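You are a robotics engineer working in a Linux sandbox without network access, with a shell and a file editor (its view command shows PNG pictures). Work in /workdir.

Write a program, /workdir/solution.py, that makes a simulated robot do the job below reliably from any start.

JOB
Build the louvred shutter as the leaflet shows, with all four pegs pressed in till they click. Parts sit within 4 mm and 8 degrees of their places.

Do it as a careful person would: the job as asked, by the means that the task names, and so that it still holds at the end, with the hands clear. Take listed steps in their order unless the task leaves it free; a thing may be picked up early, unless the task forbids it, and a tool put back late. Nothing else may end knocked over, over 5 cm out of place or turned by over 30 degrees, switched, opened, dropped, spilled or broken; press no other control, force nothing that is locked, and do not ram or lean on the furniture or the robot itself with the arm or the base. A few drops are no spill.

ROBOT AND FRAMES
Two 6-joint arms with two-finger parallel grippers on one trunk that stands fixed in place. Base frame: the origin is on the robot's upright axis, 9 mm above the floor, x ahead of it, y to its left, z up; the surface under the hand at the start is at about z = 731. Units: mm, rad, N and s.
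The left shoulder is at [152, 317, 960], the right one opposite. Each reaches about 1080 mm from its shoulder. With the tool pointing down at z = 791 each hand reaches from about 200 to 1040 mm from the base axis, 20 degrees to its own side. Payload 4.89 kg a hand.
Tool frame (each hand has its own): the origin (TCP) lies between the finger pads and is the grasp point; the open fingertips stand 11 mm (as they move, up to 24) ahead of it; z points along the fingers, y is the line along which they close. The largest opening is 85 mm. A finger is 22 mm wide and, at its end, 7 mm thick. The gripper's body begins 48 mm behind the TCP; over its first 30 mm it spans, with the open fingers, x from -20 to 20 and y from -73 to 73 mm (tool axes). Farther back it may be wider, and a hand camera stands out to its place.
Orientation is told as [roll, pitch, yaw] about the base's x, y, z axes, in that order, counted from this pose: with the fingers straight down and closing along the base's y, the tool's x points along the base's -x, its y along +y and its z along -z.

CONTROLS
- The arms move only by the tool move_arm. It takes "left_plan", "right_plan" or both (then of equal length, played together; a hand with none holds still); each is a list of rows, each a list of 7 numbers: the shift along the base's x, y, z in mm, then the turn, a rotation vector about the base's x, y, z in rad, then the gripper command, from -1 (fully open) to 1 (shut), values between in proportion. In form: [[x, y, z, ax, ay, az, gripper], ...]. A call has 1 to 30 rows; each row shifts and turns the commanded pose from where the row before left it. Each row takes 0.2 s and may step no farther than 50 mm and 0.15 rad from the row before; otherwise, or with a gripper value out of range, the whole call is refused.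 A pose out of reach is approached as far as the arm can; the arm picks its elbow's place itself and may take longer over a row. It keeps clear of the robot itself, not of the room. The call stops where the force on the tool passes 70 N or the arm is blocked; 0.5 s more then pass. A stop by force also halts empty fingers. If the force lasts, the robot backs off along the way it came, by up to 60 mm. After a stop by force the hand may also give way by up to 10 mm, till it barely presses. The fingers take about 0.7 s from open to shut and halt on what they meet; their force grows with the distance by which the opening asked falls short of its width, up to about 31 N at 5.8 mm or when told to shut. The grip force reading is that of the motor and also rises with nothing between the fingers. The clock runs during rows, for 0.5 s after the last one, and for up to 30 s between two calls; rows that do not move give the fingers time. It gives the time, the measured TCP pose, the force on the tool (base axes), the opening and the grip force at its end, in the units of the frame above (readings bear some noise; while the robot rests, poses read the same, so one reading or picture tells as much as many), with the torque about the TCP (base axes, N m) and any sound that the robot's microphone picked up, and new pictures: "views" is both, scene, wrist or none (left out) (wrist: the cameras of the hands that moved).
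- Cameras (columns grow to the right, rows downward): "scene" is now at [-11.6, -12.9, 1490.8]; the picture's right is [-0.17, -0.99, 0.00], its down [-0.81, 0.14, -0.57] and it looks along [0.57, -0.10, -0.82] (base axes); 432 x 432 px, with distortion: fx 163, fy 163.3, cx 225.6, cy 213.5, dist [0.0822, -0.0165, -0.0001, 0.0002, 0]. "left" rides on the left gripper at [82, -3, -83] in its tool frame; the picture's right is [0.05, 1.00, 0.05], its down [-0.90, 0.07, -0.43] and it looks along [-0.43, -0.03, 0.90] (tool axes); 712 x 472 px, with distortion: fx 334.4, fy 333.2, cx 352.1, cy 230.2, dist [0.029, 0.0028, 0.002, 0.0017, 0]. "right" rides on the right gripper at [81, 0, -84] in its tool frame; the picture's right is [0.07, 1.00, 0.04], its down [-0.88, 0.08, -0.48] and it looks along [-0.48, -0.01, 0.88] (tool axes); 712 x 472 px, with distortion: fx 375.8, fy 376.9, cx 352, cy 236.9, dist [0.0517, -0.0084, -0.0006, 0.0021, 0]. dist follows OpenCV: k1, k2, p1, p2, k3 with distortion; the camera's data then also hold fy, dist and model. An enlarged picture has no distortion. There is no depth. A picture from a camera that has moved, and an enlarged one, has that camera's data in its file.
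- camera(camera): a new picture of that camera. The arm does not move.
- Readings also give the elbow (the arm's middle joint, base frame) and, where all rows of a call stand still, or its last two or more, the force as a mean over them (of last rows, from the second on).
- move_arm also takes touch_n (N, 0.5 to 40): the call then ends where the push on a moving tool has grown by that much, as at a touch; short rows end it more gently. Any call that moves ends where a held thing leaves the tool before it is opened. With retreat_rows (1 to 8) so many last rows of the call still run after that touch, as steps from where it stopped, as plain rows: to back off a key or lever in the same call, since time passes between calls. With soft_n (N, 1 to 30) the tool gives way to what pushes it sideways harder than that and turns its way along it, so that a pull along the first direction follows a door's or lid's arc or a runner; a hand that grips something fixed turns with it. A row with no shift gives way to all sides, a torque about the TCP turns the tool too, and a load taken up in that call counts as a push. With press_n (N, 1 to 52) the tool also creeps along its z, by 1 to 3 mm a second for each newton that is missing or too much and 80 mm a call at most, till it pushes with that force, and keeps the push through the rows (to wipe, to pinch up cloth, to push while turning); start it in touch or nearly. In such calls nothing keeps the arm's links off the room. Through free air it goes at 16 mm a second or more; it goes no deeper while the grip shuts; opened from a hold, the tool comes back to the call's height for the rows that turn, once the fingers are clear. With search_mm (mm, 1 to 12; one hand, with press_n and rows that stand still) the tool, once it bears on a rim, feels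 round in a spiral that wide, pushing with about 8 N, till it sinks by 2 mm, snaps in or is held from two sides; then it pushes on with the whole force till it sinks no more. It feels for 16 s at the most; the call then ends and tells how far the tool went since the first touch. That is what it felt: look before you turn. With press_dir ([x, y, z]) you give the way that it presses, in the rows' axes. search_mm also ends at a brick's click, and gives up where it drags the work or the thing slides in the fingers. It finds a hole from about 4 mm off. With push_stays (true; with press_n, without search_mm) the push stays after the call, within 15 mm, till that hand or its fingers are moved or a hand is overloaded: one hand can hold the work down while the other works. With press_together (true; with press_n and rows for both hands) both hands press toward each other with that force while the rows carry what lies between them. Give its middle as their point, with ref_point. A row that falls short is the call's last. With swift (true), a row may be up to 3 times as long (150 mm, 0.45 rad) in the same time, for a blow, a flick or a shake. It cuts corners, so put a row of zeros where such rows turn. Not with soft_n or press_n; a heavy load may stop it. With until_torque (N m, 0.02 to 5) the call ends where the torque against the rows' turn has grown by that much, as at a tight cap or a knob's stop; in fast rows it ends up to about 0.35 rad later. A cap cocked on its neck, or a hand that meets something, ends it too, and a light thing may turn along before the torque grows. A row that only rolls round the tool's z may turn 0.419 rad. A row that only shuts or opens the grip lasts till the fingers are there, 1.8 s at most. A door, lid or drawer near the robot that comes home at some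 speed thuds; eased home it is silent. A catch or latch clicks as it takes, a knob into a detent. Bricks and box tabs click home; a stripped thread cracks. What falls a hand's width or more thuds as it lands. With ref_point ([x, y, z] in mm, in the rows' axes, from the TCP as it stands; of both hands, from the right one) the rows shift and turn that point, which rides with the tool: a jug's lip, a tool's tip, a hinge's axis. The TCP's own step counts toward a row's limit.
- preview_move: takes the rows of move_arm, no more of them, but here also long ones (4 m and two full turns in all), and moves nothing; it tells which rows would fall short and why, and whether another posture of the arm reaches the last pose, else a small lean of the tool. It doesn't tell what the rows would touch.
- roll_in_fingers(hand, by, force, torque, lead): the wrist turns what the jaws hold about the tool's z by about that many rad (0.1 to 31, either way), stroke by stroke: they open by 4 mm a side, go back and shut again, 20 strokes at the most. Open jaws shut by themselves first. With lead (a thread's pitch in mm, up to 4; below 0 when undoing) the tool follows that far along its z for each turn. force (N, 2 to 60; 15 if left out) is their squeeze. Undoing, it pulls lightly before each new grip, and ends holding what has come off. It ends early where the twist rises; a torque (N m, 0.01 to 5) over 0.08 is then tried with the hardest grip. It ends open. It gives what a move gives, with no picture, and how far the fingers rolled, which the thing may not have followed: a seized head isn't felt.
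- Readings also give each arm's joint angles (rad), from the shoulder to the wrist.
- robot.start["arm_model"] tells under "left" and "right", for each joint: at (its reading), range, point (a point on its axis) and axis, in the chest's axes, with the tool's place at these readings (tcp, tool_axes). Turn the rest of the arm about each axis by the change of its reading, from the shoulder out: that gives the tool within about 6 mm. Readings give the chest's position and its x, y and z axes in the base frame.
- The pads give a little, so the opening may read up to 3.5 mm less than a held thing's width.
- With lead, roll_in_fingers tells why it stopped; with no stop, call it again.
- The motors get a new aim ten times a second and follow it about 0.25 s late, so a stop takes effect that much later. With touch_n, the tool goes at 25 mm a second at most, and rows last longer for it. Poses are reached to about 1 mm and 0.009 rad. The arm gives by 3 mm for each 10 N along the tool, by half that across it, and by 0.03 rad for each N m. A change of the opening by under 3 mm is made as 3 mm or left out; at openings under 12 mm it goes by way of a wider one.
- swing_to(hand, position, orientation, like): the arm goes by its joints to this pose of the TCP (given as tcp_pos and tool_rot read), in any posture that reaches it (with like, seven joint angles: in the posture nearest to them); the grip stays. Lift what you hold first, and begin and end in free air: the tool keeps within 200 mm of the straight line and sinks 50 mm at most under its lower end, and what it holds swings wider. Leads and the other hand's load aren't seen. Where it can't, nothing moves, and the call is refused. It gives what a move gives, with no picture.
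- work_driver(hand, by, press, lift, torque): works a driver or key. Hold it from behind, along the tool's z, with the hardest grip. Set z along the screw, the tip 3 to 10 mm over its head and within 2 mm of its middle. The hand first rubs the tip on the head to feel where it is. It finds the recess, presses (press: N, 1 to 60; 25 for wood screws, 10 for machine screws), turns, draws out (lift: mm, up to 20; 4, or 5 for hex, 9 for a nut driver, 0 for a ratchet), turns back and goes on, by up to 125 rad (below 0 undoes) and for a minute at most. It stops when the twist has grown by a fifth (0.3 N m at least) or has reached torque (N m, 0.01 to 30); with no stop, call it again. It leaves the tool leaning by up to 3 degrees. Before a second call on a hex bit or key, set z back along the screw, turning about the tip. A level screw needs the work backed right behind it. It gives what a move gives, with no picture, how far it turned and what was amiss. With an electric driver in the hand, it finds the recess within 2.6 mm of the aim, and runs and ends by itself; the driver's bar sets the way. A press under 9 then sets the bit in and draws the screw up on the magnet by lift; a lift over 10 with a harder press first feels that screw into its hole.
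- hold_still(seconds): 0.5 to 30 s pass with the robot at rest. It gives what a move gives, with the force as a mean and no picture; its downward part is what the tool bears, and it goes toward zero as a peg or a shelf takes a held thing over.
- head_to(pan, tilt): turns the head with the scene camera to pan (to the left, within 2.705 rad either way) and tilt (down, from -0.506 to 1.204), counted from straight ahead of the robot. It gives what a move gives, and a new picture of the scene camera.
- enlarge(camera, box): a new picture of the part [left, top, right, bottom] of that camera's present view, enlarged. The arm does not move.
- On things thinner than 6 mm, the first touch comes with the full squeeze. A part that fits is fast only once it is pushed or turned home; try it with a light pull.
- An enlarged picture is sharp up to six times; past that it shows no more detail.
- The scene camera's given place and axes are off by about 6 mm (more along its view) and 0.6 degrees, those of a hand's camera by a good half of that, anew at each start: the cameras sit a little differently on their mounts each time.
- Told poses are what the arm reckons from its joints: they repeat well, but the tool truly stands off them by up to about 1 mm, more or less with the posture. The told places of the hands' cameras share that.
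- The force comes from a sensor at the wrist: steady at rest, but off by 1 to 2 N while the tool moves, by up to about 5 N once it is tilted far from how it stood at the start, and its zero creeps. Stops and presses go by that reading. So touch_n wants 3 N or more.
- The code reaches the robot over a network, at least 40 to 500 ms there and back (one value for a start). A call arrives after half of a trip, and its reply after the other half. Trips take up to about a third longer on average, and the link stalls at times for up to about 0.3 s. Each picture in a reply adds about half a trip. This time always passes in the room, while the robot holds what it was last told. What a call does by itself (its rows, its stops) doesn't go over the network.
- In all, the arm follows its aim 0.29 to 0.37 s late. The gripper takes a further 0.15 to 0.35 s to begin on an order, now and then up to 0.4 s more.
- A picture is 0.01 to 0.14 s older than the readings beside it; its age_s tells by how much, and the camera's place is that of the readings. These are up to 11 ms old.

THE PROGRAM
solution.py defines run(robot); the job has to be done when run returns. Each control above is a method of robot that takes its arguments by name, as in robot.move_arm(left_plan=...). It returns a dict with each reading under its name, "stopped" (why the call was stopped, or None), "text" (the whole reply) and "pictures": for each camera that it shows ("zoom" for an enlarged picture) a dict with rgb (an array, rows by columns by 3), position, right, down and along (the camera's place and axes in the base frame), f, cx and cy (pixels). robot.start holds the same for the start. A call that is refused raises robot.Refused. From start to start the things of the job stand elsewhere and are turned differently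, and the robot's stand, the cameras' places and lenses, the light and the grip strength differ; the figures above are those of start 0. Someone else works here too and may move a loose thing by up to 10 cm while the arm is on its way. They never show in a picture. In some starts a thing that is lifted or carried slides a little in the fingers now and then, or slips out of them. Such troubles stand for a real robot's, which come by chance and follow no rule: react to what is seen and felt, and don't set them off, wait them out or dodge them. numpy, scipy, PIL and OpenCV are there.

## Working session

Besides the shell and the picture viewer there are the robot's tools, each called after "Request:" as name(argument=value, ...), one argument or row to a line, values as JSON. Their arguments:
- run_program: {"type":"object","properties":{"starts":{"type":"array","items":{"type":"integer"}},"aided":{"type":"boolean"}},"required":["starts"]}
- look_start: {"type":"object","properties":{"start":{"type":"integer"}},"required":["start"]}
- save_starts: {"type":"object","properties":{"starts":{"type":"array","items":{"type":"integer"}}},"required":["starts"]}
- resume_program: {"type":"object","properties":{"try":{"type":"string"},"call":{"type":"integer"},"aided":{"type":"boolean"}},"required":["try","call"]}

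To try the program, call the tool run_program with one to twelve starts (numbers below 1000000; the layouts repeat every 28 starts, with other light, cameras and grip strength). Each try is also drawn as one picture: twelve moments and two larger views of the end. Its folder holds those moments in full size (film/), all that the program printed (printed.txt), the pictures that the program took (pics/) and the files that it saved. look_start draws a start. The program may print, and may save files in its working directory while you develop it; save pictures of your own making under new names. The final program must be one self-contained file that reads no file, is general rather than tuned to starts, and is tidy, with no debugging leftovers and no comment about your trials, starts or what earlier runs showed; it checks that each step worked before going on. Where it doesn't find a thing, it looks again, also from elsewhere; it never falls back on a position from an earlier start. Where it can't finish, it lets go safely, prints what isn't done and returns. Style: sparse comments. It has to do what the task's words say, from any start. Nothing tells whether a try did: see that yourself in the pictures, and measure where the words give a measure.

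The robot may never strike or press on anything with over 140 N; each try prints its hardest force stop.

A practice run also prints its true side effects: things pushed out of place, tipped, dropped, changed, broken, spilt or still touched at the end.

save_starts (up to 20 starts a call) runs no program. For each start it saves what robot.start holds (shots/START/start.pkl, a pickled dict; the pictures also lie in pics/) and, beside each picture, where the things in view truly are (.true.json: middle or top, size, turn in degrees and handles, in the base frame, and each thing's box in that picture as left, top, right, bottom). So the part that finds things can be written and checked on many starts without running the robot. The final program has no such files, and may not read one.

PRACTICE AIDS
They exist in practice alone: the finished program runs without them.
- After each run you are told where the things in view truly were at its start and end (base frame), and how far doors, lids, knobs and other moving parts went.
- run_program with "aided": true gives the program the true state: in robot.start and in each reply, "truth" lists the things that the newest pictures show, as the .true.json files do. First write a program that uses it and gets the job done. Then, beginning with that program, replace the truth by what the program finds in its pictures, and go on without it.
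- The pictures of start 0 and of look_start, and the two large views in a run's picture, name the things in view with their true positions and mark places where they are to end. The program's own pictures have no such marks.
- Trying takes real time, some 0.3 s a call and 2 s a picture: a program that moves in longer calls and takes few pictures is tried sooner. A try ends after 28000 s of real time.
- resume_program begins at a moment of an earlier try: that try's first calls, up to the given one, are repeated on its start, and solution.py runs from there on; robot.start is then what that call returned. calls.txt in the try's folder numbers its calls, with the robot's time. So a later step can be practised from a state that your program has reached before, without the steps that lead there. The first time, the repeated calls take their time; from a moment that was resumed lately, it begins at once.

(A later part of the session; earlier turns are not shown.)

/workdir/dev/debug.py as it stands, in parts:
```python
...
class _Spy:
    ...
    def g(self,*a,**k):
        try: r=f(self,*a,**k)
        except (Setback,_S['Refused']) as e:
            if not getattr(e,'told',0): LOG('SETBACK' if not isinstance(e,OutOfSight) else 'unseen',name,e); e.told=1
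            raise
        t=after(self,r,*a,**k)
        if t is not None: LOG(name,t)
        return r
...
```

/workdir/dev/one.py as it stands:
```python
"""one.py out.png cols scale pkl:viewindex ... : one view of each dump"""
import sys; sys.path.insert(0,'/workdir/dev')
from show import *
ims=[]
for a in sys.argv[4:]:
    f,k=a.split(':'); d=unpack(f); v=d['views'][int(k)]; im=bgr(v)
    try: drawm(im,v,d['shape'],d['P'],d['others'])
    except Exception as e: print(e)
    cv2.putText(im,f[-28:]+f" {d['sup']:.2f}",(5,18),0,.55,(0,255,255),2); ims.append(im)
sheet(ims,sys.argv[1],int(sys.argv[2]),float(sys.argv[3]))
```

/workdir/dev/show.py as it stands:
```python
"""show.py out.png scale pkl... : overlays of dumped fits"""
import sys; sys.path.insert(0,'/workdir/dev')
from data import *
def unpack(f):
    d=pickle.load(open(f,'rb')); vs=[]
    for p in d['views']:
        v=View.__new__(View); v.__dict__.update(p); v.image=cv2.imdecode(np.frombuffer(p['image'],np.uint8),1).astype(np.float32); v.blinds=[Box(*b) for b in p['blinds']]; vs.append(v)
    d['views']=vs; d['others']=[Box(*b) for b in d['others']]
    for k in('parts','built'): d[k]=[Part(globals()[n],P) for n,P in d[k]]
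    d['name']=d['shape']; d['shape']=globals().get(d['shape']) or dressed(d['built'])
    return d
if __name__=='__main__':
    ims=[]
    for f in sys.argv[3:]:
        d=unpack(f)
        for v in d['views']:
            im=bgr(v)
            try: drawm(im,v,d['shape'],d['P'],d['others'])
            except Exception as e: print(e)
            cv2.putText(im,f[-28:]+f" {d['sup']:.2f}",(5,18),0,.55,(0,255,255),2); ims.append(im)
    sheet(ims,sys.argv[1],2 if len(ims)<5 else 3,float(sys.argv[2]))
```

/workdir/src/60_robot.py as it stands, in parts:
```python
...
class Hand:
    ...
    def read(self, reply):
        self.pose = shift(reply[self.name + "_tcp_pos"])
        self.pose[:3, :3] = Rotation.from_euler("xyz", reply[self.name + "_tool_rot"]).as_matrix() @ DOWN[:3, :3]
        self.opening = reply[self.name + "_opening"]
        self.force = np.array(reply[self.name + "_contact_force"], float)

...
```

```bash
cd /workdir && sed -n 338,356p runs/023_start410/log.txt | cut -c1-215; cat src/60_robot.py; for d in runs/02[03]_* runs/01[6-9]_*; do grep -B3 "held thing left" $d/log.txt | grep -v "fit_frame" | cut -c1-150 | sed "s|^|${d:5:3}/${d:14} |" | grep -B1 "held thing left" | grep -v "^--"; done | awk '{print}' | cut -c1-130 | grep -c "held thing"
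```

```text
[727 1591s r2054]   fit measure_hold PEG 0.00 d [ 0.  0. -0.] r[-0.  0. -0.] true [0.6 0.7 0. ]
[729 1597s r2061] feel left [-0.1  0.3 -1. ] F[-0.7 -0.4  2.5]
[730 1599s r2063] jaws left 0 -> 15.6 at [637.   30.1 883.8] tilt 50 cam [ 0.8 -0.4  0.4]
[731 1601s r2065] jaws right 18 -> 18.4 at [655.5 -19.1 886. ] tilt 28 cam [ 0.6 -0.7 -0.3]
[733 1603s r2069]   fit check_hold PEG 0.93 d [0.6 0.1 0. ] r[ 0.9  1.6 -0. ] true [0.8 0.6 0.1]
[733 1603s r2075] plan_handover [650.    0.  868.1] r[-66.2 -66.3 -69.7] (np.int64(12), np.int64(214))
[738 1624s r2104]   fit measure_hold PEG 0.75 d [13.4  0.1 -4. ] r[ -0.3 -18.8   0.6] true [-0.1  0.7  0.9]
[738 1624s r2104]   fit measure_hold PEG 0.73 d [0.5 0.1 0.1] r[-0.8 -6.5 -0. ] true [-0.5  0.6  0.9]
[738 1624s r2104]   fit measure_hold PEG 0.75 d [-0.1 -0.1  0. ] r[ 0.6  0.9 -0. ] true [-0.3  0.7  0.8]
[739 1626s r2106]   ! right stopped in row 1 (left hand): the held thing left the tool; the commanded pose is now the measured one  F [-3.2, 1.8, 1.5] op 26.5
[740 1630s r2110]   ! right  ['heard: thud, thud'] F [-2.7, 2.0, 1.4] op 26.5
[740 1630s r2110] feel left [ 0.3 -1.   0.2] F[-2.7  2.   1.4]
[741 1632s r2112] jaws right 0 -> 0.0 at [650.4 -29.  879.5] tilt 47 cam [-0.  -0.7 -0.7]
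[742 1633s r2113] jaws right 14 -> 13.9 at [651.3 -29.  879.5] tilt 47 cam [-0.  -0.7 -0.7]
[742 1633s r2113] SETBACK grip the grip missed
[745 1643s r2123] SETBACK play a part slipped from the fingers
[750 1648s r2129]   fit spot_frame FRAME 0.42 d [ 0.4 -3.2 -1.3] r[-0.1 -0.  -0.2] true [-0.3 -0.1 24.2]
[752 1654s r2135]   fit fit_frame WORK 0.78 d [-1.2 -0.3 -0.2] r[-0. -0. -0.] 
[752 1654s r2135]   fit fit_frame WORK 0.78 d [-1.2 -0.3 -0.2] r[-0. -0. -0.] 
# ------------------------------------------------------------------- robot

class Camera:
    def __init__(self, robot, name, hands, hand=None):
        self.robot, self.name, self.hands, self.hand = robot, name, hands, hand
        self.lens = View(robot.start["pictures"][name])
        self.bracket = inv(hand.pose) @ self.lens.told if hand else None
        self.mount = np.zeros(6)

    def told(self):
        return self.hand.pose @ self.bracket if self.hand else self.lens.told

    def view(self, reply, key):
        view = View(reply["pictures"][key])
        view.pose = nudged(view.told, self.mount)
        view.blinds = [box for hand in self.hands for box in hand.blinds()]
        return view

    def look(self):
        return self.view(self.robot.camera(camera=self.name), self.name)

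    def enlarge(self, middle, share):
        half = self.lens.size / 2 * np.clip(share, 1 / 6, 1)
        middle = np.clip(middle, half, self.lens.size - half)
        box = np.r_[middle - half, middle + half].tolist()
        return self.view(self.robot.enlarge(camera=self.name, box=box), "zoom")

    def zoom(self, points, margin):
        """A picture that shows the points with a margin in mm."""
        pose = nudged(self.told(), self.mount)
        around = np.reshape(points, (-1, 1, 3)) + margin * np.r_[pose[:3, :2].T, -pose[:3, :2].T]
        pixels = np.clip(self.lens.project(around.reshape(-1, 3), pose), 0, self.lens.size)
        share = (np.ptp(pixels, axis=0) / self.lens.size).max()
        return self.look() if share > 0.9 else self.enlarge((pixels.min(0) + pixels.max(0)) / 2, share)

    def frames(self, points, opening):
        """Whether points, given in the tool's axes, show in this hand camera."""
        pose = nudged(self.bracket, self.mount)
        return self.lens.inside(self.lens.project(points, pose), 25) & ~hidden(points, at(pose), hand_boxes(opening), 1)


class Hand:
    def __init__(self, robot, name, side, hands):
        self.robot, self.name = robot, name
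        self.linkage = Linkage(side, (60, 420 * side, 960))
        self.read(robot.start)
        self.camera = Camera(robot, name, hands, self)
        self.asked = WIDEST
        self.touched = False
        self.load = self.hold = self.width = self.lost_at = self.way_out = None

    def read(self, reply):
        self.pose = shift(reply[self.name + "_tcp_pos"])
        self.pose[:3, :3] = Rotation.from_euler("xyz", reply[self.name + "_tool_rot"]).as_matrix() @ DOWN[:3, :3]
        self.opening = reply[self.name + "_opening"]
        self.force = np.array(reply[self.name + "_contact_force"], float)

    def arm_boxes(self, pose):
        return [Box(shift(centre), np.full(3, 0.8 * radius)) for centre, radius in zip(*self.linkage.spheres(pose))]

    def blinds(self):
        return [box.moved(self.pose) for box in hand_boxes(self.opening)] + self.arm_boxes(self.pose)

    def carried(self):
        return Part(self.load, self.pose @ self.hold).boxes() if self.load else []

    def bulk(self):
        return self.blinds() + self.carried() + [CAMERA_BODY.moved(self.pose)]

    def gap(self, poses, opening, boxes, laden=False):
        """The room that hand and arm would have at each pose, less a margin."""
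        points, radii = hand_spheres(opening)
        if laden and self.load:
            load = place(self.hold, self.load.hull)
            points, radii = np.r_[points, load], np.r_[radii, np.zeros(len(load))]
        joints, girths = self.linkage.spheres(poses)
        return np.minimum(clearance(place(poses, points), 1.1 * radii + 0.4, boxes), clearance(joints, girths + 12, boxes))

    def play(self, poses, rest=0, **options):
        """Moves through the poses, one row each, and gives the last reply."""
        poses = np.concatenate([self.pose[None], poses])
        poses = np.concatenate([poses, np.repeat(poses[-1:], rest, 0)])
        rows = np.c_[(*step_between(poses[:-1], poses[1:]), np.full(len(poses) - 1, 1 - 2 * self.asked / WIDEST))].round(6)
        for first in range(0, len(rows), 30):
            reply = self.robot.move_arm(**{self.name + "_plan": rows[first:first + 30].tolist()}, **options)
            self.read(reply)
            if self.load and (self.opening < self.width - 4.5 or "left the tool" in (reply["stopped"] or "")):
                self.load, self.lost_at = None, at(self.pose)
                raise Setback("a part slipped from the fingers")
            if reply["stopped"]:
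                break
        return reply

    def line(self, target, pace=30, rest=0, **options):
        move, rotation = step_between(self.pose, target)
        move, rotation = move.round(), rotation * (length(rotation) > 0.006)  # the arm takes no finer steps
        count = int(max(length(move), 250 * length(rotation)) / pace) + 1
        share = np.arange(1, count + 1)[:, None] / count
        return self.play(stepped(self.pose, share * move, share * rotation), rest, **options)

    def feel(self, target, force=4):
        """Moves gently till something is touched, and gives the distance that was left."""
        self.touched = bool(self.line(target, 4, touch_n=force)["stopped"])
        return length(at(target) - at(self.pose))

    def swing_in(self):
        linkage, now = self.linkage, self.linkage.posture(self.pose)
        if linkage.side * now[0] > linkage.outmost + 0.03:
            self.play(paced(linkage.route([now, np.r_[linkage.side * linkage.outmost, now[1:]]]), 25))

    def jaws(self, opening):
        self.asked = min(opening, WIDEST)
        self.play(self.pose[None], 1)

    def take(self, part, width):
        self.load, self.hold, self.width = part.shape, inv(self.pose) @ part.pose, width
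        self.hold[1, 3] = 0

    def release(self, extra):
        self.load = None
        self.jaws(self.width + extra)

    def back_out(self):
        way, self.way_out = self.way_out, None
        if way is not None:
            self.line(shift(way) @ self.pose, 12)


40grep: runs/016_start15/log.txt: No such file or directory
grep: runs/019_start334/log.txt: No such file or directory
```

```bash
cd /workdir && cat > dev/slips.py <<'E'
import glob,re,sys
for d in sorted(sum((glob.glob(f'runs/{p}_*') for p in sys.argv[1:]),[])):
    try: L=open(d+'/log.txt').read().split('\n')
    except: continue
    done=0; out=[]
    for i,l in enumerate(L):
        if 'fill DONE' in l: done=int(l.split()[-1])
        if ' jaws ' in l and ' 0 -> ' in l: g=l; gi=i
        if 'slipped from' in l:
            n,t=re.match(r'\[(\d+) (\d+)s',l).groups(); gn,gt=re.match(r'\[(\d+) (\d+)s',g).groups()
            p=[x for x in L[gi:i] if 'left the tool' in x]; row=re.search(r'row (\d+)',p[0]).group(1) if p else '-'
            th=sum(x.count('thud') for x in L[max(gi,i-3):i+3])
            out.append(f"{'slat' if done<8 else 'strip' if done<10 else 'PEG'}(w{g.split('-> ')[1].split()[0]} +{int(n)-int(gn)}c +{int(t)-int(gt)}s row{row} thud{th})")
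    if out: print(d[5:8],d[14:],' '.join(out))
E
python3 dev/slips.py 014 015 016 017 018 022 023; ls runs | cut -c1-3 | uniq -c | tail -12 | tr '\n' ' '
```

```text
014 2 slat(w15.6 +3c +6s row13 thud0)
017 18 slat(w5.9 +3c +5s row9 thud1)
017 65 PEG(w15.1 +10c +23s row2 thud0)
018 318 slat(w6.0 +3c +4s row6 thud1) slat(w6.0 +1c +2s row6 thud0) PEG(w16.0 +3c +4s row6 thud0)
018 328 slat(w6.0 +1c +2s row6 thud0) slat(w6.0 +1c +2s row- thud0) strip(w39.9 +3c +8s row19 thud1)
018 333 slat(w6.1 +1c +2s row6 thud0)
018 334 slat(w5.9 +1c +2s row6 thud0)
023 337 slat(w6.1 +3c +5s row7 thud0) strip(w40.0 +1c +2s row6 thud0) strip(w40.0 +1c +2s row6 thud0) strip(w40.0 +3c +9s row22 thud0) PEG(w7.5 +5c +28s row13 thud1)
023 394 PEG(w15.6 +18c +33s row- thud0)
023 402 slat(w6.0 +1c +2s row6 thud0) PEG(w7.7 +2c +14s row30 thud1)
023 404 slat(w5.9 +1c +2s row6 thud0) slat(w5.9 +1c +2s row6 thud0)
023 405 slat(w6.0 +1c +2s row5 thud0)
023 410 PEG(w15.6 +3c +5s row10 thud0) PEG(w15.6 +3c +5s row10 thud3) PEG(w0.0 +4c +11s row- thud0)
023 419 slat(w6.0 +1c +2s row6 thud0) slat(w6.0 +1c +2s row6 thud0)
     12 010       1 011       1 012       1 013       4 014       1 016      12 017      12 018       1 019      12 020       1 022      12 023 
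```

```bash
cd /workdir && sed -n 416,420p runs/023_start410/calls.txt | cut -c1-300; for x in 017_start65 018_start318 023_start337 023_start394 023_start402; do echo == $x; awk '/fill DONE 10/{f=1} f' runs/$x/log.txt | grep -v "  fit" | grep -B4 -A3 "slipped" | cut -c1-165; done; grep -h "DROP\|find PEG" runs/020_*/log.txt | grep -A1 "DROP" | cut -c1-140 | grep -v "^--" | grep -B1 "find PEG" | head -30
```

```text
416 861.2 s move_arm
417 861.4 s enlarge
418 864.3 s move_arm
419 867.1 s move_arm
420 867.3 s camera
== 017_start65
[375 788s r1280] plan_pick right [ 660.  -352.6  739.8] grasp 68 [20.4  0.  27.9] w16 tilt 45 cam [0.4 0.6 0.7]
[379 798s r1291] feel left [-0.3  0.2 -0.2] F[1.2 0.5 0.1]
[380 800s r1293] jaws right 0 -> 15.1 at [ 644.9 -376.8  761. ] tilt 44 cam [0.4 0.6 0.7]
[390 823s r1328]   ! right stopped in row 2 (right hand): the held thing left the tool; the commanded pose is now the measured one  F [0.1, -0.4, 0.8] op 0.0
[390 823s r1328] SETBACK play a part slipped from the fingers
[403 843s r1354] find PEG missing 0 [1027 -221  740]
[403 843s r1354] plan_pick right [1027.5 -221.3  739.9] grasp 112 [21.8  0.  -6.9] w8 tilt 22 cam [ 0.4 -0.9  0.3]
[407 852s r1362] feel left [-0.3  0.9 -0.4] F[0.3 0.1 1.3]
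== 018_start318
[428 854s r1143] plan_pick right [ 898.9 -401.3  780.5] grasp 12 [ 2.1  0.  32.8] w16 tilt 10 cam [-1.  -0.3 -0.2]
[434 876s r1159] feel left [ 0.1 -0.2 -0.4] F[0.1 0.3 1.5]
[435 877s r1160] jaws right 0 -> 16.0 at [ 896.8 -402.1  813.8] tilt 10 cam [-1.  -0.3 -0.2]
[438 881s r1166]   ! right stopped in row 6 (right hand): the held thing left the tool; the commanded pose is now the measured one  F [-0.3, 0.5, 1.0] op 0.0
[438 881s r1166] SETBACK play a part slipped from the fingers
[588 1197s r1496] find PEG missing 1 [ 992 -489  757] [ 835 -471  758] [ 893 -295  758]
[588 1197s r1506] plan_pick right [ 835.3 -470.9  758. ] grasp 24 [22.2  0.  18.1] w16 tilt 25 cam [-0.8  0.3  0.4]
[594 1217s r1519] feel left [0.3 0.1 0.5] F[-1.1  0.2 -0.2]
== 023_start337
[885 2240s r3119] jaws right 0 -> 7.5 at [ 951.7 -211.2  766.1] tilt 16 cam [-1.   0.2 -0.3]
[886 2242s r3128] plan_handover [780.    0.  867.9] r[-70.8 -35.1 -86.1] (np.int64(8), np.int64(16))
[888 2257s r3147]   ! left stopped in row 13 (right hand): the held thing left the tool; the commanded pose is now the measured one ['heard: thud'] F [-0.4, -0.6, 0.
[888 2257s r3147] SETBACK travel stopped in row 13 (right hand): the held thing left the tool; the commanded pose is now the measured one
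[890 2268s r3157] SETBACK play a part slipped from the fingers
[910 2314s r3208] find PEG missing 0 [703 148 746]
[910 2314s r3210] plan_pick left [702.7 148.1 746.2] grasp 86 [21.5 -2.8 28.2] w16 tilt 36 cam [-0.8  0.1  0.6]
[917 2335s r3228]   ! left stopped in row 9 (left hand): touch  F [-0.9, 1.5, -1.3] op 33.6
== 023_start394
[470 1080s r1575] feel left [ 0.3 -0.4 -6.8] F[0.4 0.6 1. ] load [98.3 98.1 73.9]
[473 1084s r1592]   ! right stopped in row 3 (right hand): touch  F [-0.2, 0.6, 0.8] op 15.1
[473 1084s r1592] feel left [ 0.2 -0.4 -6.9] F[-0.2  0.6  0.8] load [99. 96. 74.]
[476 1088s r1608]   ! right stopped in row 3 (right hand): touch  F [-0.6, 0.7, 0.1] op 0.0
[476 1088s r1608] SETBACK play a part slipped from the fingers
[499 1135s r1655] find PEG missing 0 [ 982 -154  752]
[499 1135s r1657] plan_pick right [ 981.6 -154.4  751.7] grasp 148 [23.5  0.   6.4] w16 tilt 34 cam [0.7 0.5 0.5]
[505 1148s r1668] feel left [ 0.1  0.1 -0.3] F[-0.4 -0.3  0. ]
== 023_start402
[449 848s r1206] feel left [-0.1  0.1  0.1] F[ 0.4 -0.7  0. ]
[450 850s r1208] jaws right 0 -> 7.7 at [ 975.7 -494.2  760. ] tilt 16 cam [-0.9 -0.3 -0.3]
[451 852s r1228] plan_handover [650.  250.  861.6] r[-65.2 -37.6 -92.9] (np.int64(8), np.int64(14))
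[452 864s r1243]   ! right stopped in row 30 (right hand): the held thing left the tool; the commanded pose is now the measured one ['heard: thud'] F [0.4, 0.3, -1.7
[452 864s r1243] SETBACK play a part slipped from the fingers
[473 900s r1284] find PEG missing 0 [ 838 -408  762] [ 835 -471  740] [670 227 738]
[473 900s r1292] plan_pick left [670.4 226.6 738.2] grasp 21 [14.3  0.  33. ] w16 tilt 29 cam [-0.8  0.4  0.5]
[479 918s r1307] feel left [0.2 0.2 0.8] F[0.6 0.  0.7]
[271 609s r832] DROP SLAT [ 751.3 -252.8  113.4]
[590 1310s r1814] find PEG missing 0 [861 258 771] [878 315 772] [838 319 758] [ 763 -446  759]
[626 1397s r1959] DROP PEG [838.8 319.8  49. ]
[650 1444s r2010] find PEG missing 0 [878 315 771] [ 763 -445  759] [829 323 755]
--
[194 443s r549] DROP SLAT [809.  -26.7  59.5]
[484 1120s r1428] find PEG missing 0 [ 671 -654  768] [ 609 -646  768] [ 561 -420  745] [ 566 -370  745]
[521 1220s r1603] DROP PEG [ 615.8 -372.3  100.4]
[667 1566s r1971] find PEG missing 1 [ 609 -647  767] [ 569 -385  745]
--
[509 1136s r1543] DROP STRIP [862.4 -89.4 105.7]
[574 1282s r1724] find PEG missing 0 [ 941 -393  768] [ 880 -391  767] [999 -28 745] [ 761 -429  748]
[650 1478s r2050] DROP PEG [ 798.1 -207.3   97.6]
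[670 1514s r2097] find PEG missing 0 [ 761 -429  749] [ 797 -208  756]
--
[200 395s r559] DROP SLAT [706.8 432.9  80.8]
[584 1147s r1520] find PEG missing 0 [ 919 -275  764] [ 850 -280  764] [ 727 -352  741] [ 986 -332  741]
[619 1236s r1680] DROP PEG [ 919.4 -274.7   70.2]
[641 1275s r1724] find PEG missing 0 [ 726 -351  741] [ 985 -332  742] [ 919 -275  764]
[678 1359s r1865] DROP PEG [ 760.3 -331.6   70.4]
[768 1552s r2092] find PEG missing 0 [ 986 -332  742] [901  93 750]
--
[434 962s r1278] DROP STRIP [880.  301.6  83.6]
[523 1141s r1513] find PEG missing 0 [742 280 776] [716 336 773] [ 692 -479  754] [ 827 -449  753]
[601 1355s r1861] DROP PEG [742.  280.8  69.2]
[621 1395s r1910] find PEG missing 0 [ 827 -449  754] [742 281 776]
```

```bash
cd /workdir && sed -n 272,299p runs/023_start409/log.txt | cut -c1-165; echo ...; sed -n 333,420p runs/023_start409/log.txt | grep -v fit_frame | cut -c1-165 | grep -v "stopped in row"
```

```text
[376 708s r1082] fill DONE 12
[376 708s r1103] plan_pick left [824.7 457.3 757.7] grasp 30 [19.7  0.  19.7] w16 tilt 35 cam [-0.3  0.8  0.6]
[380 720s r1114]   fit close_in PEG 0.95 d [-0.5  0.1  1. ] r[-0.1  0.9 -0. ] true [ 0.9 -0.3 -0.6]
[382 724s r1118] feel left [0.1 0.7 0.1] F[-1.5  0.  -0.1]
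[383 726s r1120] jaws left 0 -> 15.7 at [831.5 437.4 777. ] tilt 34 cam [-0.3  0.8  0.6]
[385 728s r1125]   fit check_hold PEG 0.97 d [ 0.6 -0.1 -0.4] r[-0.1  1.3 -0. ] true [ 0.2 -0.5 -0.1]
[387 733s r1133]   fit check_hold PEG 0.95 d [ 0.2 -0.  -0.3] r[ 0.1  1.6 -0. ] true [-0.2 -0.4  0.7]
[388 733s r1134]   fit fit_frame WORK 0.43 d [ 1.   1.5 -1.4] r[0.  0.  0.5] 
[388 733s r1134] SETBACK bring the frame does not show where it was
[390 738s r1141]   fit fit_frame WORK 0.64 d [-0.2 -0.3 -1.5] r[-0. -0.  0.] 
[390 738s r1142]   fit fit_frame WORK 0.79 d [42.8  0.5  0.5] r[-0. -0.  0.] 
[391 738s r1143]   fit check_hold PEG 0.95 d [ 0.5 -0.1  0.2] r[ 0.1  0.3 -0. ] true [ 0.7 -0.2 -0.7]
[393 743s r1151]   fit measure_hold PEG 0.96 d [11.  -0.1 -5.4] r[ -0.2 -22.3  -0.1] true [ 0.5  1.  -0. ]
[393 743s r1151]   fit measure_hold PEG 0.95 d [ 0.8 -0.   0. ] r[-0.  4. -0.] true [-0.3  1.  -0.1]
[393 743s r1151]   fit measure_hold PEG 0.93 d [-0.1  0.   0. ] r[ 0.  -0.6  0. ] true [-0.2  1.  -0.1]
[396 754s r1165]   fit check_hold PEG 0.98 d [-0.3  0.4  0.2] r[ 0.5  2.  -0. ] true [-1.4 -0.3  0.2]
[397 754s r1166]   fit fit_frame WORK 0.14 d [-1.3  0.  -0.2] r[ 0.  -0.  -0.1] 
[398 754s r1167]   fit insert_peg STRIP 0.12 d [-0.5  0.1  0.2] r[-0.3 -0.1  0. ] true [-40.4   3.5  -0.4]
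[400 757s r1171] feel left [-0.6 -0.2  0.1] F[ 2.4 -0.1  0.3] load [ 99.8 -95.7  65.9]
[401 758s r1175]   ! left stopped in row 2 (left hand): touch  F [2.4, -0.7, 1.6] op 15.7
[401 758s r1175] feel left [-0.3 -0.3 -3.9] F[ 2.4 -0.7  1.6] load [100.  -95.5  64.9]
[402 759s r1182] jaws left 23 -> 22.7 at [859.4 402.9 826.9] tilt 52 cam [-0.5  0.3 -0.8]
[405 764s r1190]   fit fit_frame WORK 0.32 d [-2.6  0.3  0.5] r[-0.  -0.  -0.1] 
[405 764s r1191]   fit fit_frame WORK 0.78 d [ 3.7 -3.  -0.5] r[ 0.  -0.  -0.1] 
[407 767s r1194]   fit sitting PEG 0.29 d [-0.   0.2 -0.8] r[-0.1  0.  -0. ] true [42.8  0.6 16.9]
[407 767s r1194] SETBACK fill the peg does not sit in its place
[409 770s r1197]   fit fit_frame WORK 0.76 d [-0.3 -0.1 -1.3] r[-0.  -0.   0.1] 
[409 770s r1197]   fit fit_frame WORK 0.76 d [-0.4 -0.1 -1.4] r[-0.  -0.   0.1] 
...
[582 1098s r1713] feel left [-0.1  0.2 -6.5] F[ 0.5 -1.3  1.3] load [103.7 -93.8  71.8]
[585 1102s r1728] feel left [ 0.2 -0.1 -6.4] F[ 0.3 -0.7  0.7] load [ 98.6 -93.4  71.7]
[588 1105s r1744] feel left [ 0.1  0.2 -6.4] F[ 0.1 -0.6  1.4] load [102.4 -97.4  71.7]
[591 1108s r1762] feel left [0.1 1.  0. ] F[-0.2 -1.8 -0.2] load [101.2 -91.1  65.3]
[592 1109s r1767] feel left [0.3 1.1 0. ] F[ 0.9 -3.3 -0.3] load [101.4 -91.3  65.3]
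[593 1110s r1777] feel left [ 0.4 -0.2 -4.9] F[ 0.4 -3.3  1.1] load [102.4 -91.5  59.3]
[594 1112s r1783] jaws left 23 -> 22.7 at [879.1 356.2 832.3] tilt 11 cam [-1.  -0.  -0.2]
[599 1121s r1799]   fit sitting PEG 0.86 d [1.4 2.2 9.7] r[ 0.9  2.  -0. ] true [0.6 2.9 4. ]
[601 1126s r1808] feel left [ -0.4   0.3 -14.6] F[-0.6 -0.8  3.4]
[602 1129s r1826] play PRESS [885.4 354.1 843.6] F[-9.5 -4.1 53.3] op 0.0 {'stopped': None}
[604 1132s r1842] feel left [ -2.1  -0.  -14.5] F[ 0.  -0.8  2.7]
[604 1132s r1842] SETBACK fill the peg did not click
[611 1142s r1861]   fit sitting PEG 0.85 d [ 1.7  1.  10. ] r[2.  2.5 0. ] true [1.3 2.6 2.9]
[613 1148s r1871] feel left [  0.5  -0.5 -14.6] F[ 0.1 -1.3  0.5]
[614 1151s r1890] play PRESS [885.8 354.9 843.2] F[-9.6 -2.8 50.8] op 0.0 {'stopped': None}
[616 1154s r1904] feel left [ -1.1  -0.  -14.4] F[-0.8 -1.8  3.3]
[616 1154s r1904] SETBACK fill the peg did not click
[623 1166s r1925]   fit sitting PEG 0.91 d [ 3.3 -0.7  6.4] r[ 2.4  2.3 -0. ] true [1.5 1.3 1.3]
[625 1173s r1939] feel left [ -0.4   0.  -14.5] F[-0.4 -0.9  1.4]
[626 1177s r1957] play PRESS [886.1 354.5 843.5] F[-9.2 -4.1 51.2] op 0.0 {'stopped': None}
[628 1180s r1970] feel left [ -1.    0.6 -14.4] F[-0.5 -0.8  3.4]
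[628 1180s r1970] SETBACK fill the peg did not click
[635 1191s r1990]   fit sitting PEG 0.89 d [ 0.7 -0.1 10.8] r[1.4 0.9 0. ] true [1.3 2.  1.4]
[637 1195s r1999] feel left [ -0.5  -0.5 -14.4] F[ 0.7 -0.7  1.8]
[638 1199s r2017] play PRESS [893.6 353.6 844.7] F[-6.7 -3.4 51.9] op 0.0 {'stopped': None}
[640 1202s r2031] feel left [ -1.2   0.  -14.3] F[ 0.6 -0.9  3.2]
[640 1202s r2031] SETBACK fill the peg did not click
[647 1213s r2049]   fit sitting PEG 0.90 d [ 0.1 -0.1 10.8] r[ 1.2  0.3 -0. ] true [1.5 2.6 1.7]
[649 1221s r2063] feel left [  0.    0.5 -14.5] F[ 0.1 -0.8  1.5]
[650 1225s r2080] play PRESS [887.8 353.9 843.4] F[-9.6 -2.4 51.2] op 0.0 {'stopped': None}
[652 1228s r2095] feel left [ -2.3   0.3 -14.3] F[-0.5 -0.8  3.3]
[652 1228s r2095] SETBACK fill the peg did not click
[659 1239s r2115]   fit sitting PEG 0.94 d [ 0.3 -0.3 11.6] r[1.2 0.5 0. ] true [1.6 0.3 0.8]
[661 1248s r2130] feel left [  0.3   0.1 -14.2] F[ 0.3 -1.1  1.2]
[662 1252s r2148] play PRESS [893.1 352.9 844.4] F[-10.8  -1.3  52. ] op 0.0 {'stopped': None}
[664 1255s r2161] feel left [ -1.3  -0.3 -13.7] F[-0.4 -1.2  2.8]
[664 1255s r2161] SETBACK fill the peg did not click
[671 1267s r2182]   fit sitting PEG 0.94 d [ 1.5 -1.7 11.8] r[1.3 0.5 0. ] true [ 0.7  0.3 -0.8]
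[679 1282s r2206]   fit confirm_peg PEG 0.80 d [ 11.8  -1.4 -36.1] r[ -2.6 -23.5  -0. ] true [ 0.7  1.5 22. ]
[679 1282s r2206]   fit confirm_peg PEG 0.52 d [-2.1  0.9 36. ] r[ 0.4 -0.1  0. ] true [2.3 1.5 1.9]
[679 1282s r2206] find PEG missing 0 [888 355 801] [935 385 762]
[679 1282s r2213] plan_pick left [887.5 355.4 801.2] grasp 10 [ 0.   0.  31.3] w16 tilt 1 cam [-0.9 -0.5  0. ]
[683 1294s r2231]   fit close_in PEG 0.91 d [-0.4  0.2 -0.1] r[-0.9 -1.  -0. ] true [ 0.5 -1.  -0.1]
[685 1299s r2236] feel left [0.1 0.  0.7] F[ 0.1 -1.5  0.1]
[686 1301s r2241] jaws left 0 -> 16.0 at [889.1 355.7 832. ] tilt 2 cam [-0.9 -0.5  0. ]
[688 1303s r2249]   fit check_hold PEG 0.69 d [ 1.  -0.6 -0.4] r[-2.4 -7.4 -0. ] true [-0.7 -0.4  0.3]
[690 1308s r2259]   fit measure_hold PEG 0.71 d [12.7 -0.2  2.5] r[ -3.9 -23.8  -1.3] true [ 0.2 -0.9  0.4]
```

```bash
cd /workdir && export OMP_NUM_THREADS=1 && R=runs/023_start409; python3 dev/one.py v/a.png 2 0.9 $R/f388_fit_frame.pkl:0 $R/f390_fit_frame.pkl:0 $R/f397_fit_frame.pkl:0 $R/f409_fit_frame.pkl:0; sed -n 300,333p $R/log.txt | grep -v "stopped in\|confirm_peg" | cut -c1-150;  sed -n 420,460p $R/log.txt | grep -v "stopped in\|confirm_peg" | cut -c1-150 | head -24
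```

```text
[411 772s r1200]   fit fit_frame WORK 0.70 d [-0.  -0.  -1.5] r[-0. -0. -0.] 
[411 772s r1200]   fit fit_frame WORK 0.71 d [-0.1 -0.  -1.6] r[-0. -0. -0.] 
[413 775s r1204]   fit sitting PEG 0.21 d [0.3 1.3 6.1] r[-1.   0.2  0. ] true [42.8 -0.7 11.1]
[541 1038s r1530] find PEG missing 1 [771 597 771]
[541 1038s r1533] plan_pick left [770.6 596.6 770.6] grasp 12 [ 2.1  0.  32.8] w16 tilt 10 cam [ 1.   0.3 -0.2]
[546 1052s r1545]   fit close_in PEG 0.87 d [-0.7 -0.3  0.4] r[-0.5  2.2  0. ] true [0.5 1.8 0.1]
[548 1057s r1549] feel left [0.6 0.5 0.4] F[-0.2 -0.9  0.3]
[549 1059s r1551] jaws left 0 -> 16.0 at [772.5 596.8 803.2] tilt 12 cam [ 0.9  0.2 -0.2]
[551 1060s r1554]   fit check_hold PEG 0.95 d [-0.1 -0.2 -0. ] r[-0.1 -1.1  0. ] true [0.5 1.2 0.7]
[554 1070s r1571]   fit check_hold PEG 0.85 d [-0.1  0.2 -0.2] r[ 0.1 -0.   0. ] true [ 0.2 -1.3  0.5]
[555 1070s r1572]   fit fit_frame WORK 0.55 d [ 1.   0.6 -0.5] r[0. 0. 0.] 
[556 1070s r1573]   fit insert_peg STRIP 0.23 d [ 0.1  1.  -0.3] r[ 0.4 -0.   0. ] true [0.5 2.5 0.5]
[558 1073s r1585] feel left [-0.2  0.1 -7. ] F[-0.1 -1.1  1.3] load [101.1 -94.9  72.3]
[561 1076s r1602] feel left [-0.  -0.2 -7. ] F[-0.1 -0.7  1.8] load [100.7 -94.1  72.3]
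[564 1080s r1617] feel left [ 0.2  0.1 -6.8] F[-0.2 -1.2  1.2] load [101.3 -96.   72.1]
[567 1083s r1633] feel left [-0.2 -0.3 -6.9] F[ 0.3 -1.3  1.2] load [102.5 -93.6  72.2]
[570 1086s r1649] feel left [-0.2  0.4 -6.9] F[ 0.3 -0.8  0.8] load [ 98.8 -95.2  72.2]
[573 1089s r1665] feel left [ 0.5  0.4 -6.7] F[ 0.4 -1.   0.9] load [102.8 -95.4  72. ]
[576 1092s r1681] feel left [ 0.  -0.2 -6.6] F[ 0.  -0.8  0.7] load [100.7 -92.4  71.9]
[579 1095s r1697] feel left [-0.4 -0.3 -6.6] F[ 0.3 -1.7  0.5] load [100.1 -97.5  71.9]
[690 1308s r2259]   fit measure_hold PEG 0.71 d [12.7 -0.2  2.5] r[ -3.9 -23.8  -1.3] true [ 0.2 -0.9  0.4]
[690 1308s r2259]   fit measure_hold PEG 0.65 d [-0.4  0.1 -0.4] r[-1.4 -1.5 -0. ] true [ 0.6 -1.   0.8]
[690 1308s r2259]   fit measure_hold PEG 0.70 d [ 0.3 -0.3 -0.4] r[ 0.4 -0.7  0. ] true [ 0.3 -0.7  1.1]
[693 1317s r2275]   fit check_hold PEG 0.92 d [ 0.1 -0.4  0. ] r[ 0.9 -0.   0. ] true [ 1.2 -0.9  0.4]
[694 1317s r2276]   fit fit_frame WORK 0.90 d [ 1.9  0.1 -0.4] r[-0.  0.  0.] 
[695 1317s r2276]   fit insert_peg STRIP 0.88 d [-0.5 -0.7  0.4] r[-1.2 -0.1  0.4] true [ 0.1 -1.1 -0.4]
[697 1320s r2290] feel left [-0.3 -0.3  0.8] F[ 1.4 -0.1  1.1] load [102.6 -95.5  65.2]
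[698 1321s r2294] feel left [ 0.5 -0.1 -0.1] F[ 0.3 -1.6 -0.2] load [103.3 -95.6  66.1]
[699 1322s r2302] feel left [ 0.2 -0.4 -2.8] F[ 0.3 -1.4  5.1] load [103.5 -96.   57.8]
[700 1324s r2310] jaws left 23 -> 22.7 at [881.8 360.6 830.1] tilt 10 cam [-0.9  0.5 -0.2]
[703 1328s r2316]   fit fit_frame WORK 0.74 d [ 0.6 -0.4 -1.3] r[-0.  -0.   0.1] 
[703 1328s r2316]   fit fit_frame WORK 0.74 d [ 0.6 -0.4 -1.3] r[-0.  -0.   0.1] 
[705 1331s r2320]   fit sitting PEG 0.99 d [ 0.5 -1.   7.3] r[ 1.   0.9 -0. ] true [1.2 0.9 3.5]
[707 1338s r2331] feel left [  0.4   0.2 -11.2] F[ 0.2 -1.  -0.1]
[708 1341s r2349]   ! left  ['heard: snap'] F [-11.2, -2.8, 51.2] op 0.0
[708 1341s r2349] play PRESS [893.  356.3 832.9] F[-11.2  -2.8  51.2] op 0.0 {'stopped': None, 'heard': 'snap'}
[710 1344s r2363] fill DONE 13
[710 1344s r2367] plan_pick left [935.2 385.5 761.9] grasp 214 [  9.8   0.  -30.6] w8 tilt 40 cam [ 0.4 -0.7  0.6]
[714 1354s r2381]   fit close_in PEG 0.40 d [ 1.1 -0.1 -0. ] r[-3.5 -1.6  0. ] true [ 1.4 -1.2  1.9]
[716 1359s r2386] feel left [ 0.5 -0.1  0.5] F[ 2.2 -1.9  0.2]
[717 1360s r2388] jaws left 0 -> 8.0 at [927.4 394.7 791.8] tilt 42 cam [ 0.3 -0.7  0.7]
[718 1362s r2397] plan_handover [ 780.  -250.   870.4] r[ 82.2 -46.2  62. ] (np.int64(15), np.int64(16))
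[723 1382s r2424]   fit measure_hold PEG 0.84 d [-7.2  6.4 -4.6] r[-17.2 -14.3  -0. ] true [ 0.7  0.1 -0.4]
[723 1382s r2424]   fit measure_hold PEG 0.80 d [ 0.  -0.1 -0.4] r[-0.6 -1.1  0. ] true [ 0.7  0.2 -0. ]
```

View /workdir/v/a.png

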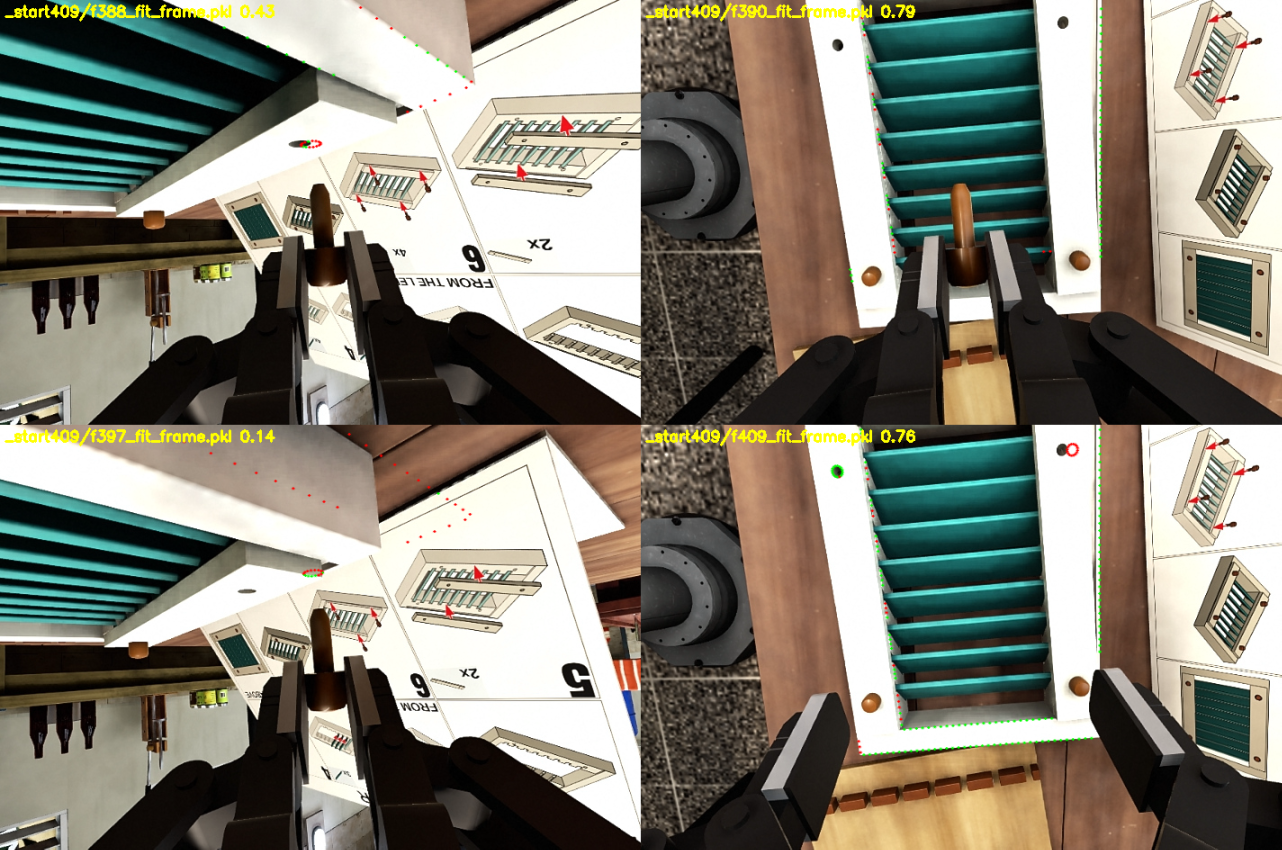

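```bash
cd /workdir && for s in 337 407 415 416 419 405; do echo == $s; grep -B7 "SETBACK grip" runs/023_start$s/log.txt | grep -v "stopped in\|fit_frame\|confirm_peg\|SETBACK\|fill DONE\|jaws [a-z]* [1-9]" | cut -c1-150; done
```

```text
== 337
[420 1084s r1663] stray [849.8 406.  745.2] r[ 57.2  67.4 -66.4]
[420 1084s r1663] find SLAT missing 0 [851 407 741] [850 406 745]
[420 1084s r1663] plan_pick left [849.8 406.  745.2] grasp 212 [20.2 78.   0. ] w40 tilt 8 cam [-1.  -0.2  0. ]
[424 1107s r1681]   fit close_in SLAT 0.66 d [-0.4 -0.3 -0.9] r[-0.5  0.6  0.2] true [-3.6 -0.1 -0.7]
[426 1113s r1685] feel left [-0.3  0.6  0.7] F[ 0.1 -0.1  0.6]
[427 1115s r1689] jaws left 0 -> 0.0 at [772.9 399.3 767.4] tilt 8 cam [-1.  -0.1 -0. ]
--
[910 2314s r3208] find PEG missing 0 [703 148 746]
[910 2314s r3210] plan_pick left [702.7 148.1 746.2] grasp 86 [21.5 -2.8 28.2] w16 tilt 36 cam [-0.8  0.1  0.6]
[915 2329s r3221]   fit close_in PEG 0.90 d [-0.6  0.4 -0.1] r[-0.1 -0.3  0. ] true [ 0.4 -0.3  0.5]
[917 2335s r3228] feel left [-0.9  0.  -3. ] F[-0.9  1.5 -1.3]
[919 2339s r3242] jaws left 0 -> 0.0 at [730.  139.5 769.5] tilt 37 cam [-0.8  0.1  0.6]
== 407
[428 982s r1332] play PRESS [699.2 199.6 826.4] F[-11.1   3.3  52.5] op 0.0 {'stopped': None, 'heard': 'snap'}
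[430 986s r1358] plan_pick left [924.1 408.9 753.3] grasp 224 [ 19.7  -2.6 -34.1] w8 tilt 47 cam [-0.1  0.7 -0.7]
[434 1001s r1372]   fit close_in PEG 0.83 d [-0.8 -0.2 -0.1] r[-0.2 -0.3  0. ] true [0.6 0.4 1. ]
[436 1006s r1376] feel left [-0.  -0.4  0.5] F[-1.4 -1.   0. ]
[437 1008s r1378] jaws left 0 -> 0.0 at [924.7 443.1 772.7] tilt 47 cam [-0.1  0.7 -0.7]
--
[523 1214s r1709] play PRESS [710.    1.6 826.3] F[-12.6   7.3  51.9] op 0.0 {'stopped': None, 'heard': 'snap'}
[525 1217s r1728] plan_pick left [924.4 408.7 751.7] grasp 224 [ 19.7  -2.6 -34.1] w8 tilt 48 cam [-0.1  0.7 -0.7]
[529 1226s r1737]   fit close_in PEG 0.79 d [-1.  -0.4  3.5] r[-0.3  0.8 -0. ] true [ 2.4  0.8 -2.9]
[531 1232s r1741] feel left [ 0.7  0.1 -0.3] F[-1.3 -0.4  0.1]
[532 1233s r1744] jaws left 0 -> 0.0 at [924.9 439.3 770.6] tilt 48 cam [-0.1  0.7 -0.7]
== 415
[266 463s r664]   fit check_tray KNOB 0.19 d [ 0.7 -0.7 -0.4] r[0. 0. 0.] 
[266 463s r664] find STRIP missing 0 [ 811 -424  763] [ 830 -336  754]
[266 463s r666] plan_pick right [ 830.1 -336.2  754.4] grasp 206 [50.  -3.2 18.7] w40 tilt 19 cam [ 1.  -0.1 -0. ]
[270 472s r673]   fit close_in STRIP 0.93 d [ 0.2 -1.3 -0.3] r[ 0.   0.1 -0. ] true [-0.2  0.3  0.4]
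[272 477s r677] feel left [ 0.  -0.1  0.2] F[-0.3 -0.3 -0.1]
[273 479s r680] jaws right 0 -> 42.1 at [ 880.7 -336.   771.7] tilt 19 cam [ 1.  -0.1  0. ]
== 416
[438 838s r1318] play PRESS [732.5 -79.9 837.4] F[-11.1  -5.9  52.7] op 0.0 {'stopped': None, 'heard': 'snap'}
[440 841s r1335] plan_pick right [1035.6 -207.3  753.7] grasp 212 [23.5  0.  33.6] w16 tilt 33 cam [ 0.1 -0.9 -0.5]
[444 848s r1344]   fit close_in PEG 0.90 d [-0.   0.2 -1.2] r[-0.  -0.3  0. ] true [-0.8 -0.4  0.9]
[446 853s r1349] feel left [-0.9  0.2  0.3] F[0.1 1.2 0.6]
[447 854s r1351] jaws right 0 -> 0.0 at [1027.4 -239.   776.1] tilt 33 cam [ 0.  -0.9 -0.5]
--
[461 876s r1381] find PEG missing 0 [1037 -202  753]
[461 876s r1384] plan_pick right [1037.2 -202.1  753.2] grasp 99 [21.2 -5.7 34.9] w16 tilt 47 cam [-0.1  0.7  0.7]
[466 889s r1398]   fit close_in PEG 0.89 d [-0.3 -1.   0.5] r[-0.  -0.1  0. ] true [ 0.2  1.3 -0.5]
[468 894s r1403] feel left [0.3 0.1 0.5] F[-0.3  1.9  0.2]
[469 895s r1405] jaws right 0 -> 0.0 at [1028.1 -236.9  774.2] tilt 47 cam [-0.1  0.7  0.7]
--
[483 917s r1433] find PEG missing 0 [1038 -201  754]
[483 917s r1436] plan_pick right [1037.9 -200.9  753.5] grasp 202 [23.5  0.  25.6] w16 tilt 33 cam [-0.   0.9  0.5]
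[487 924s r1444]   fit close_in PEG 0.89 d [-0.1 -0.7  0.1] r[-0.3  1.1  0. ] true [-0.4  0.9 -1.1]
[489 929s r1449] feel left [ 0.2 -0.3  0.8] F[-0.1  0.9  0.7]
[490 931s r1452] jaws right 0 -> 0.0 at [1028.8 -225.3  777.4] tilt 33 cam [-0.   0.9  0.5]
== 419
[284 566s r762] find STRIP missing 0 [742  48 780] [846 422 757]
[284 566s r765] plan_pick left [742.4  47.5 780. ] grasp 78 [15.   0.  21.6] w40 tilt 0 cam [ 0.1 -1.   0. ]
[288 576s r773]   fit close_in STRIP 0.40 d [ 9.1 -4.2 -0.9] r[2.2 0.1 0.7] true [-388.8   88.7  -24.8]
[288 576s r774]   fit close_in STRIP 0.46 d [10.4 -4.1 -4.8] r[10.4  0.6  0.7] true [-389.9   83.9  -40.5]
[290 582s r778] feel left [0.1 0.2 0.7] F[0.3 0.6 0.7]
[291 583s r784] jaws left 0 -> 3.2 at [740.1  22.6 798.8] tilt 2 cam [ 0.1 -1.   0. ]
== 405
[305 641s r866]   fit close_in STRIP 0.94 d [0.  0.1 0.4] r[-0.2  0.  -0. ] true [-0.1  0.2  0.3]
[307 646s r870] feel left [  0.2  -0.3 -17.6] F[-1.7  1.1  0.6]
[309 650s r875] feel left [ -0.3   0.8 -13.7] F[-0.4  0.4  0.6]
[311 654s r880] feel left [-0.   0.5 -8. ] F[-0.3  0.4 -0.2]
```

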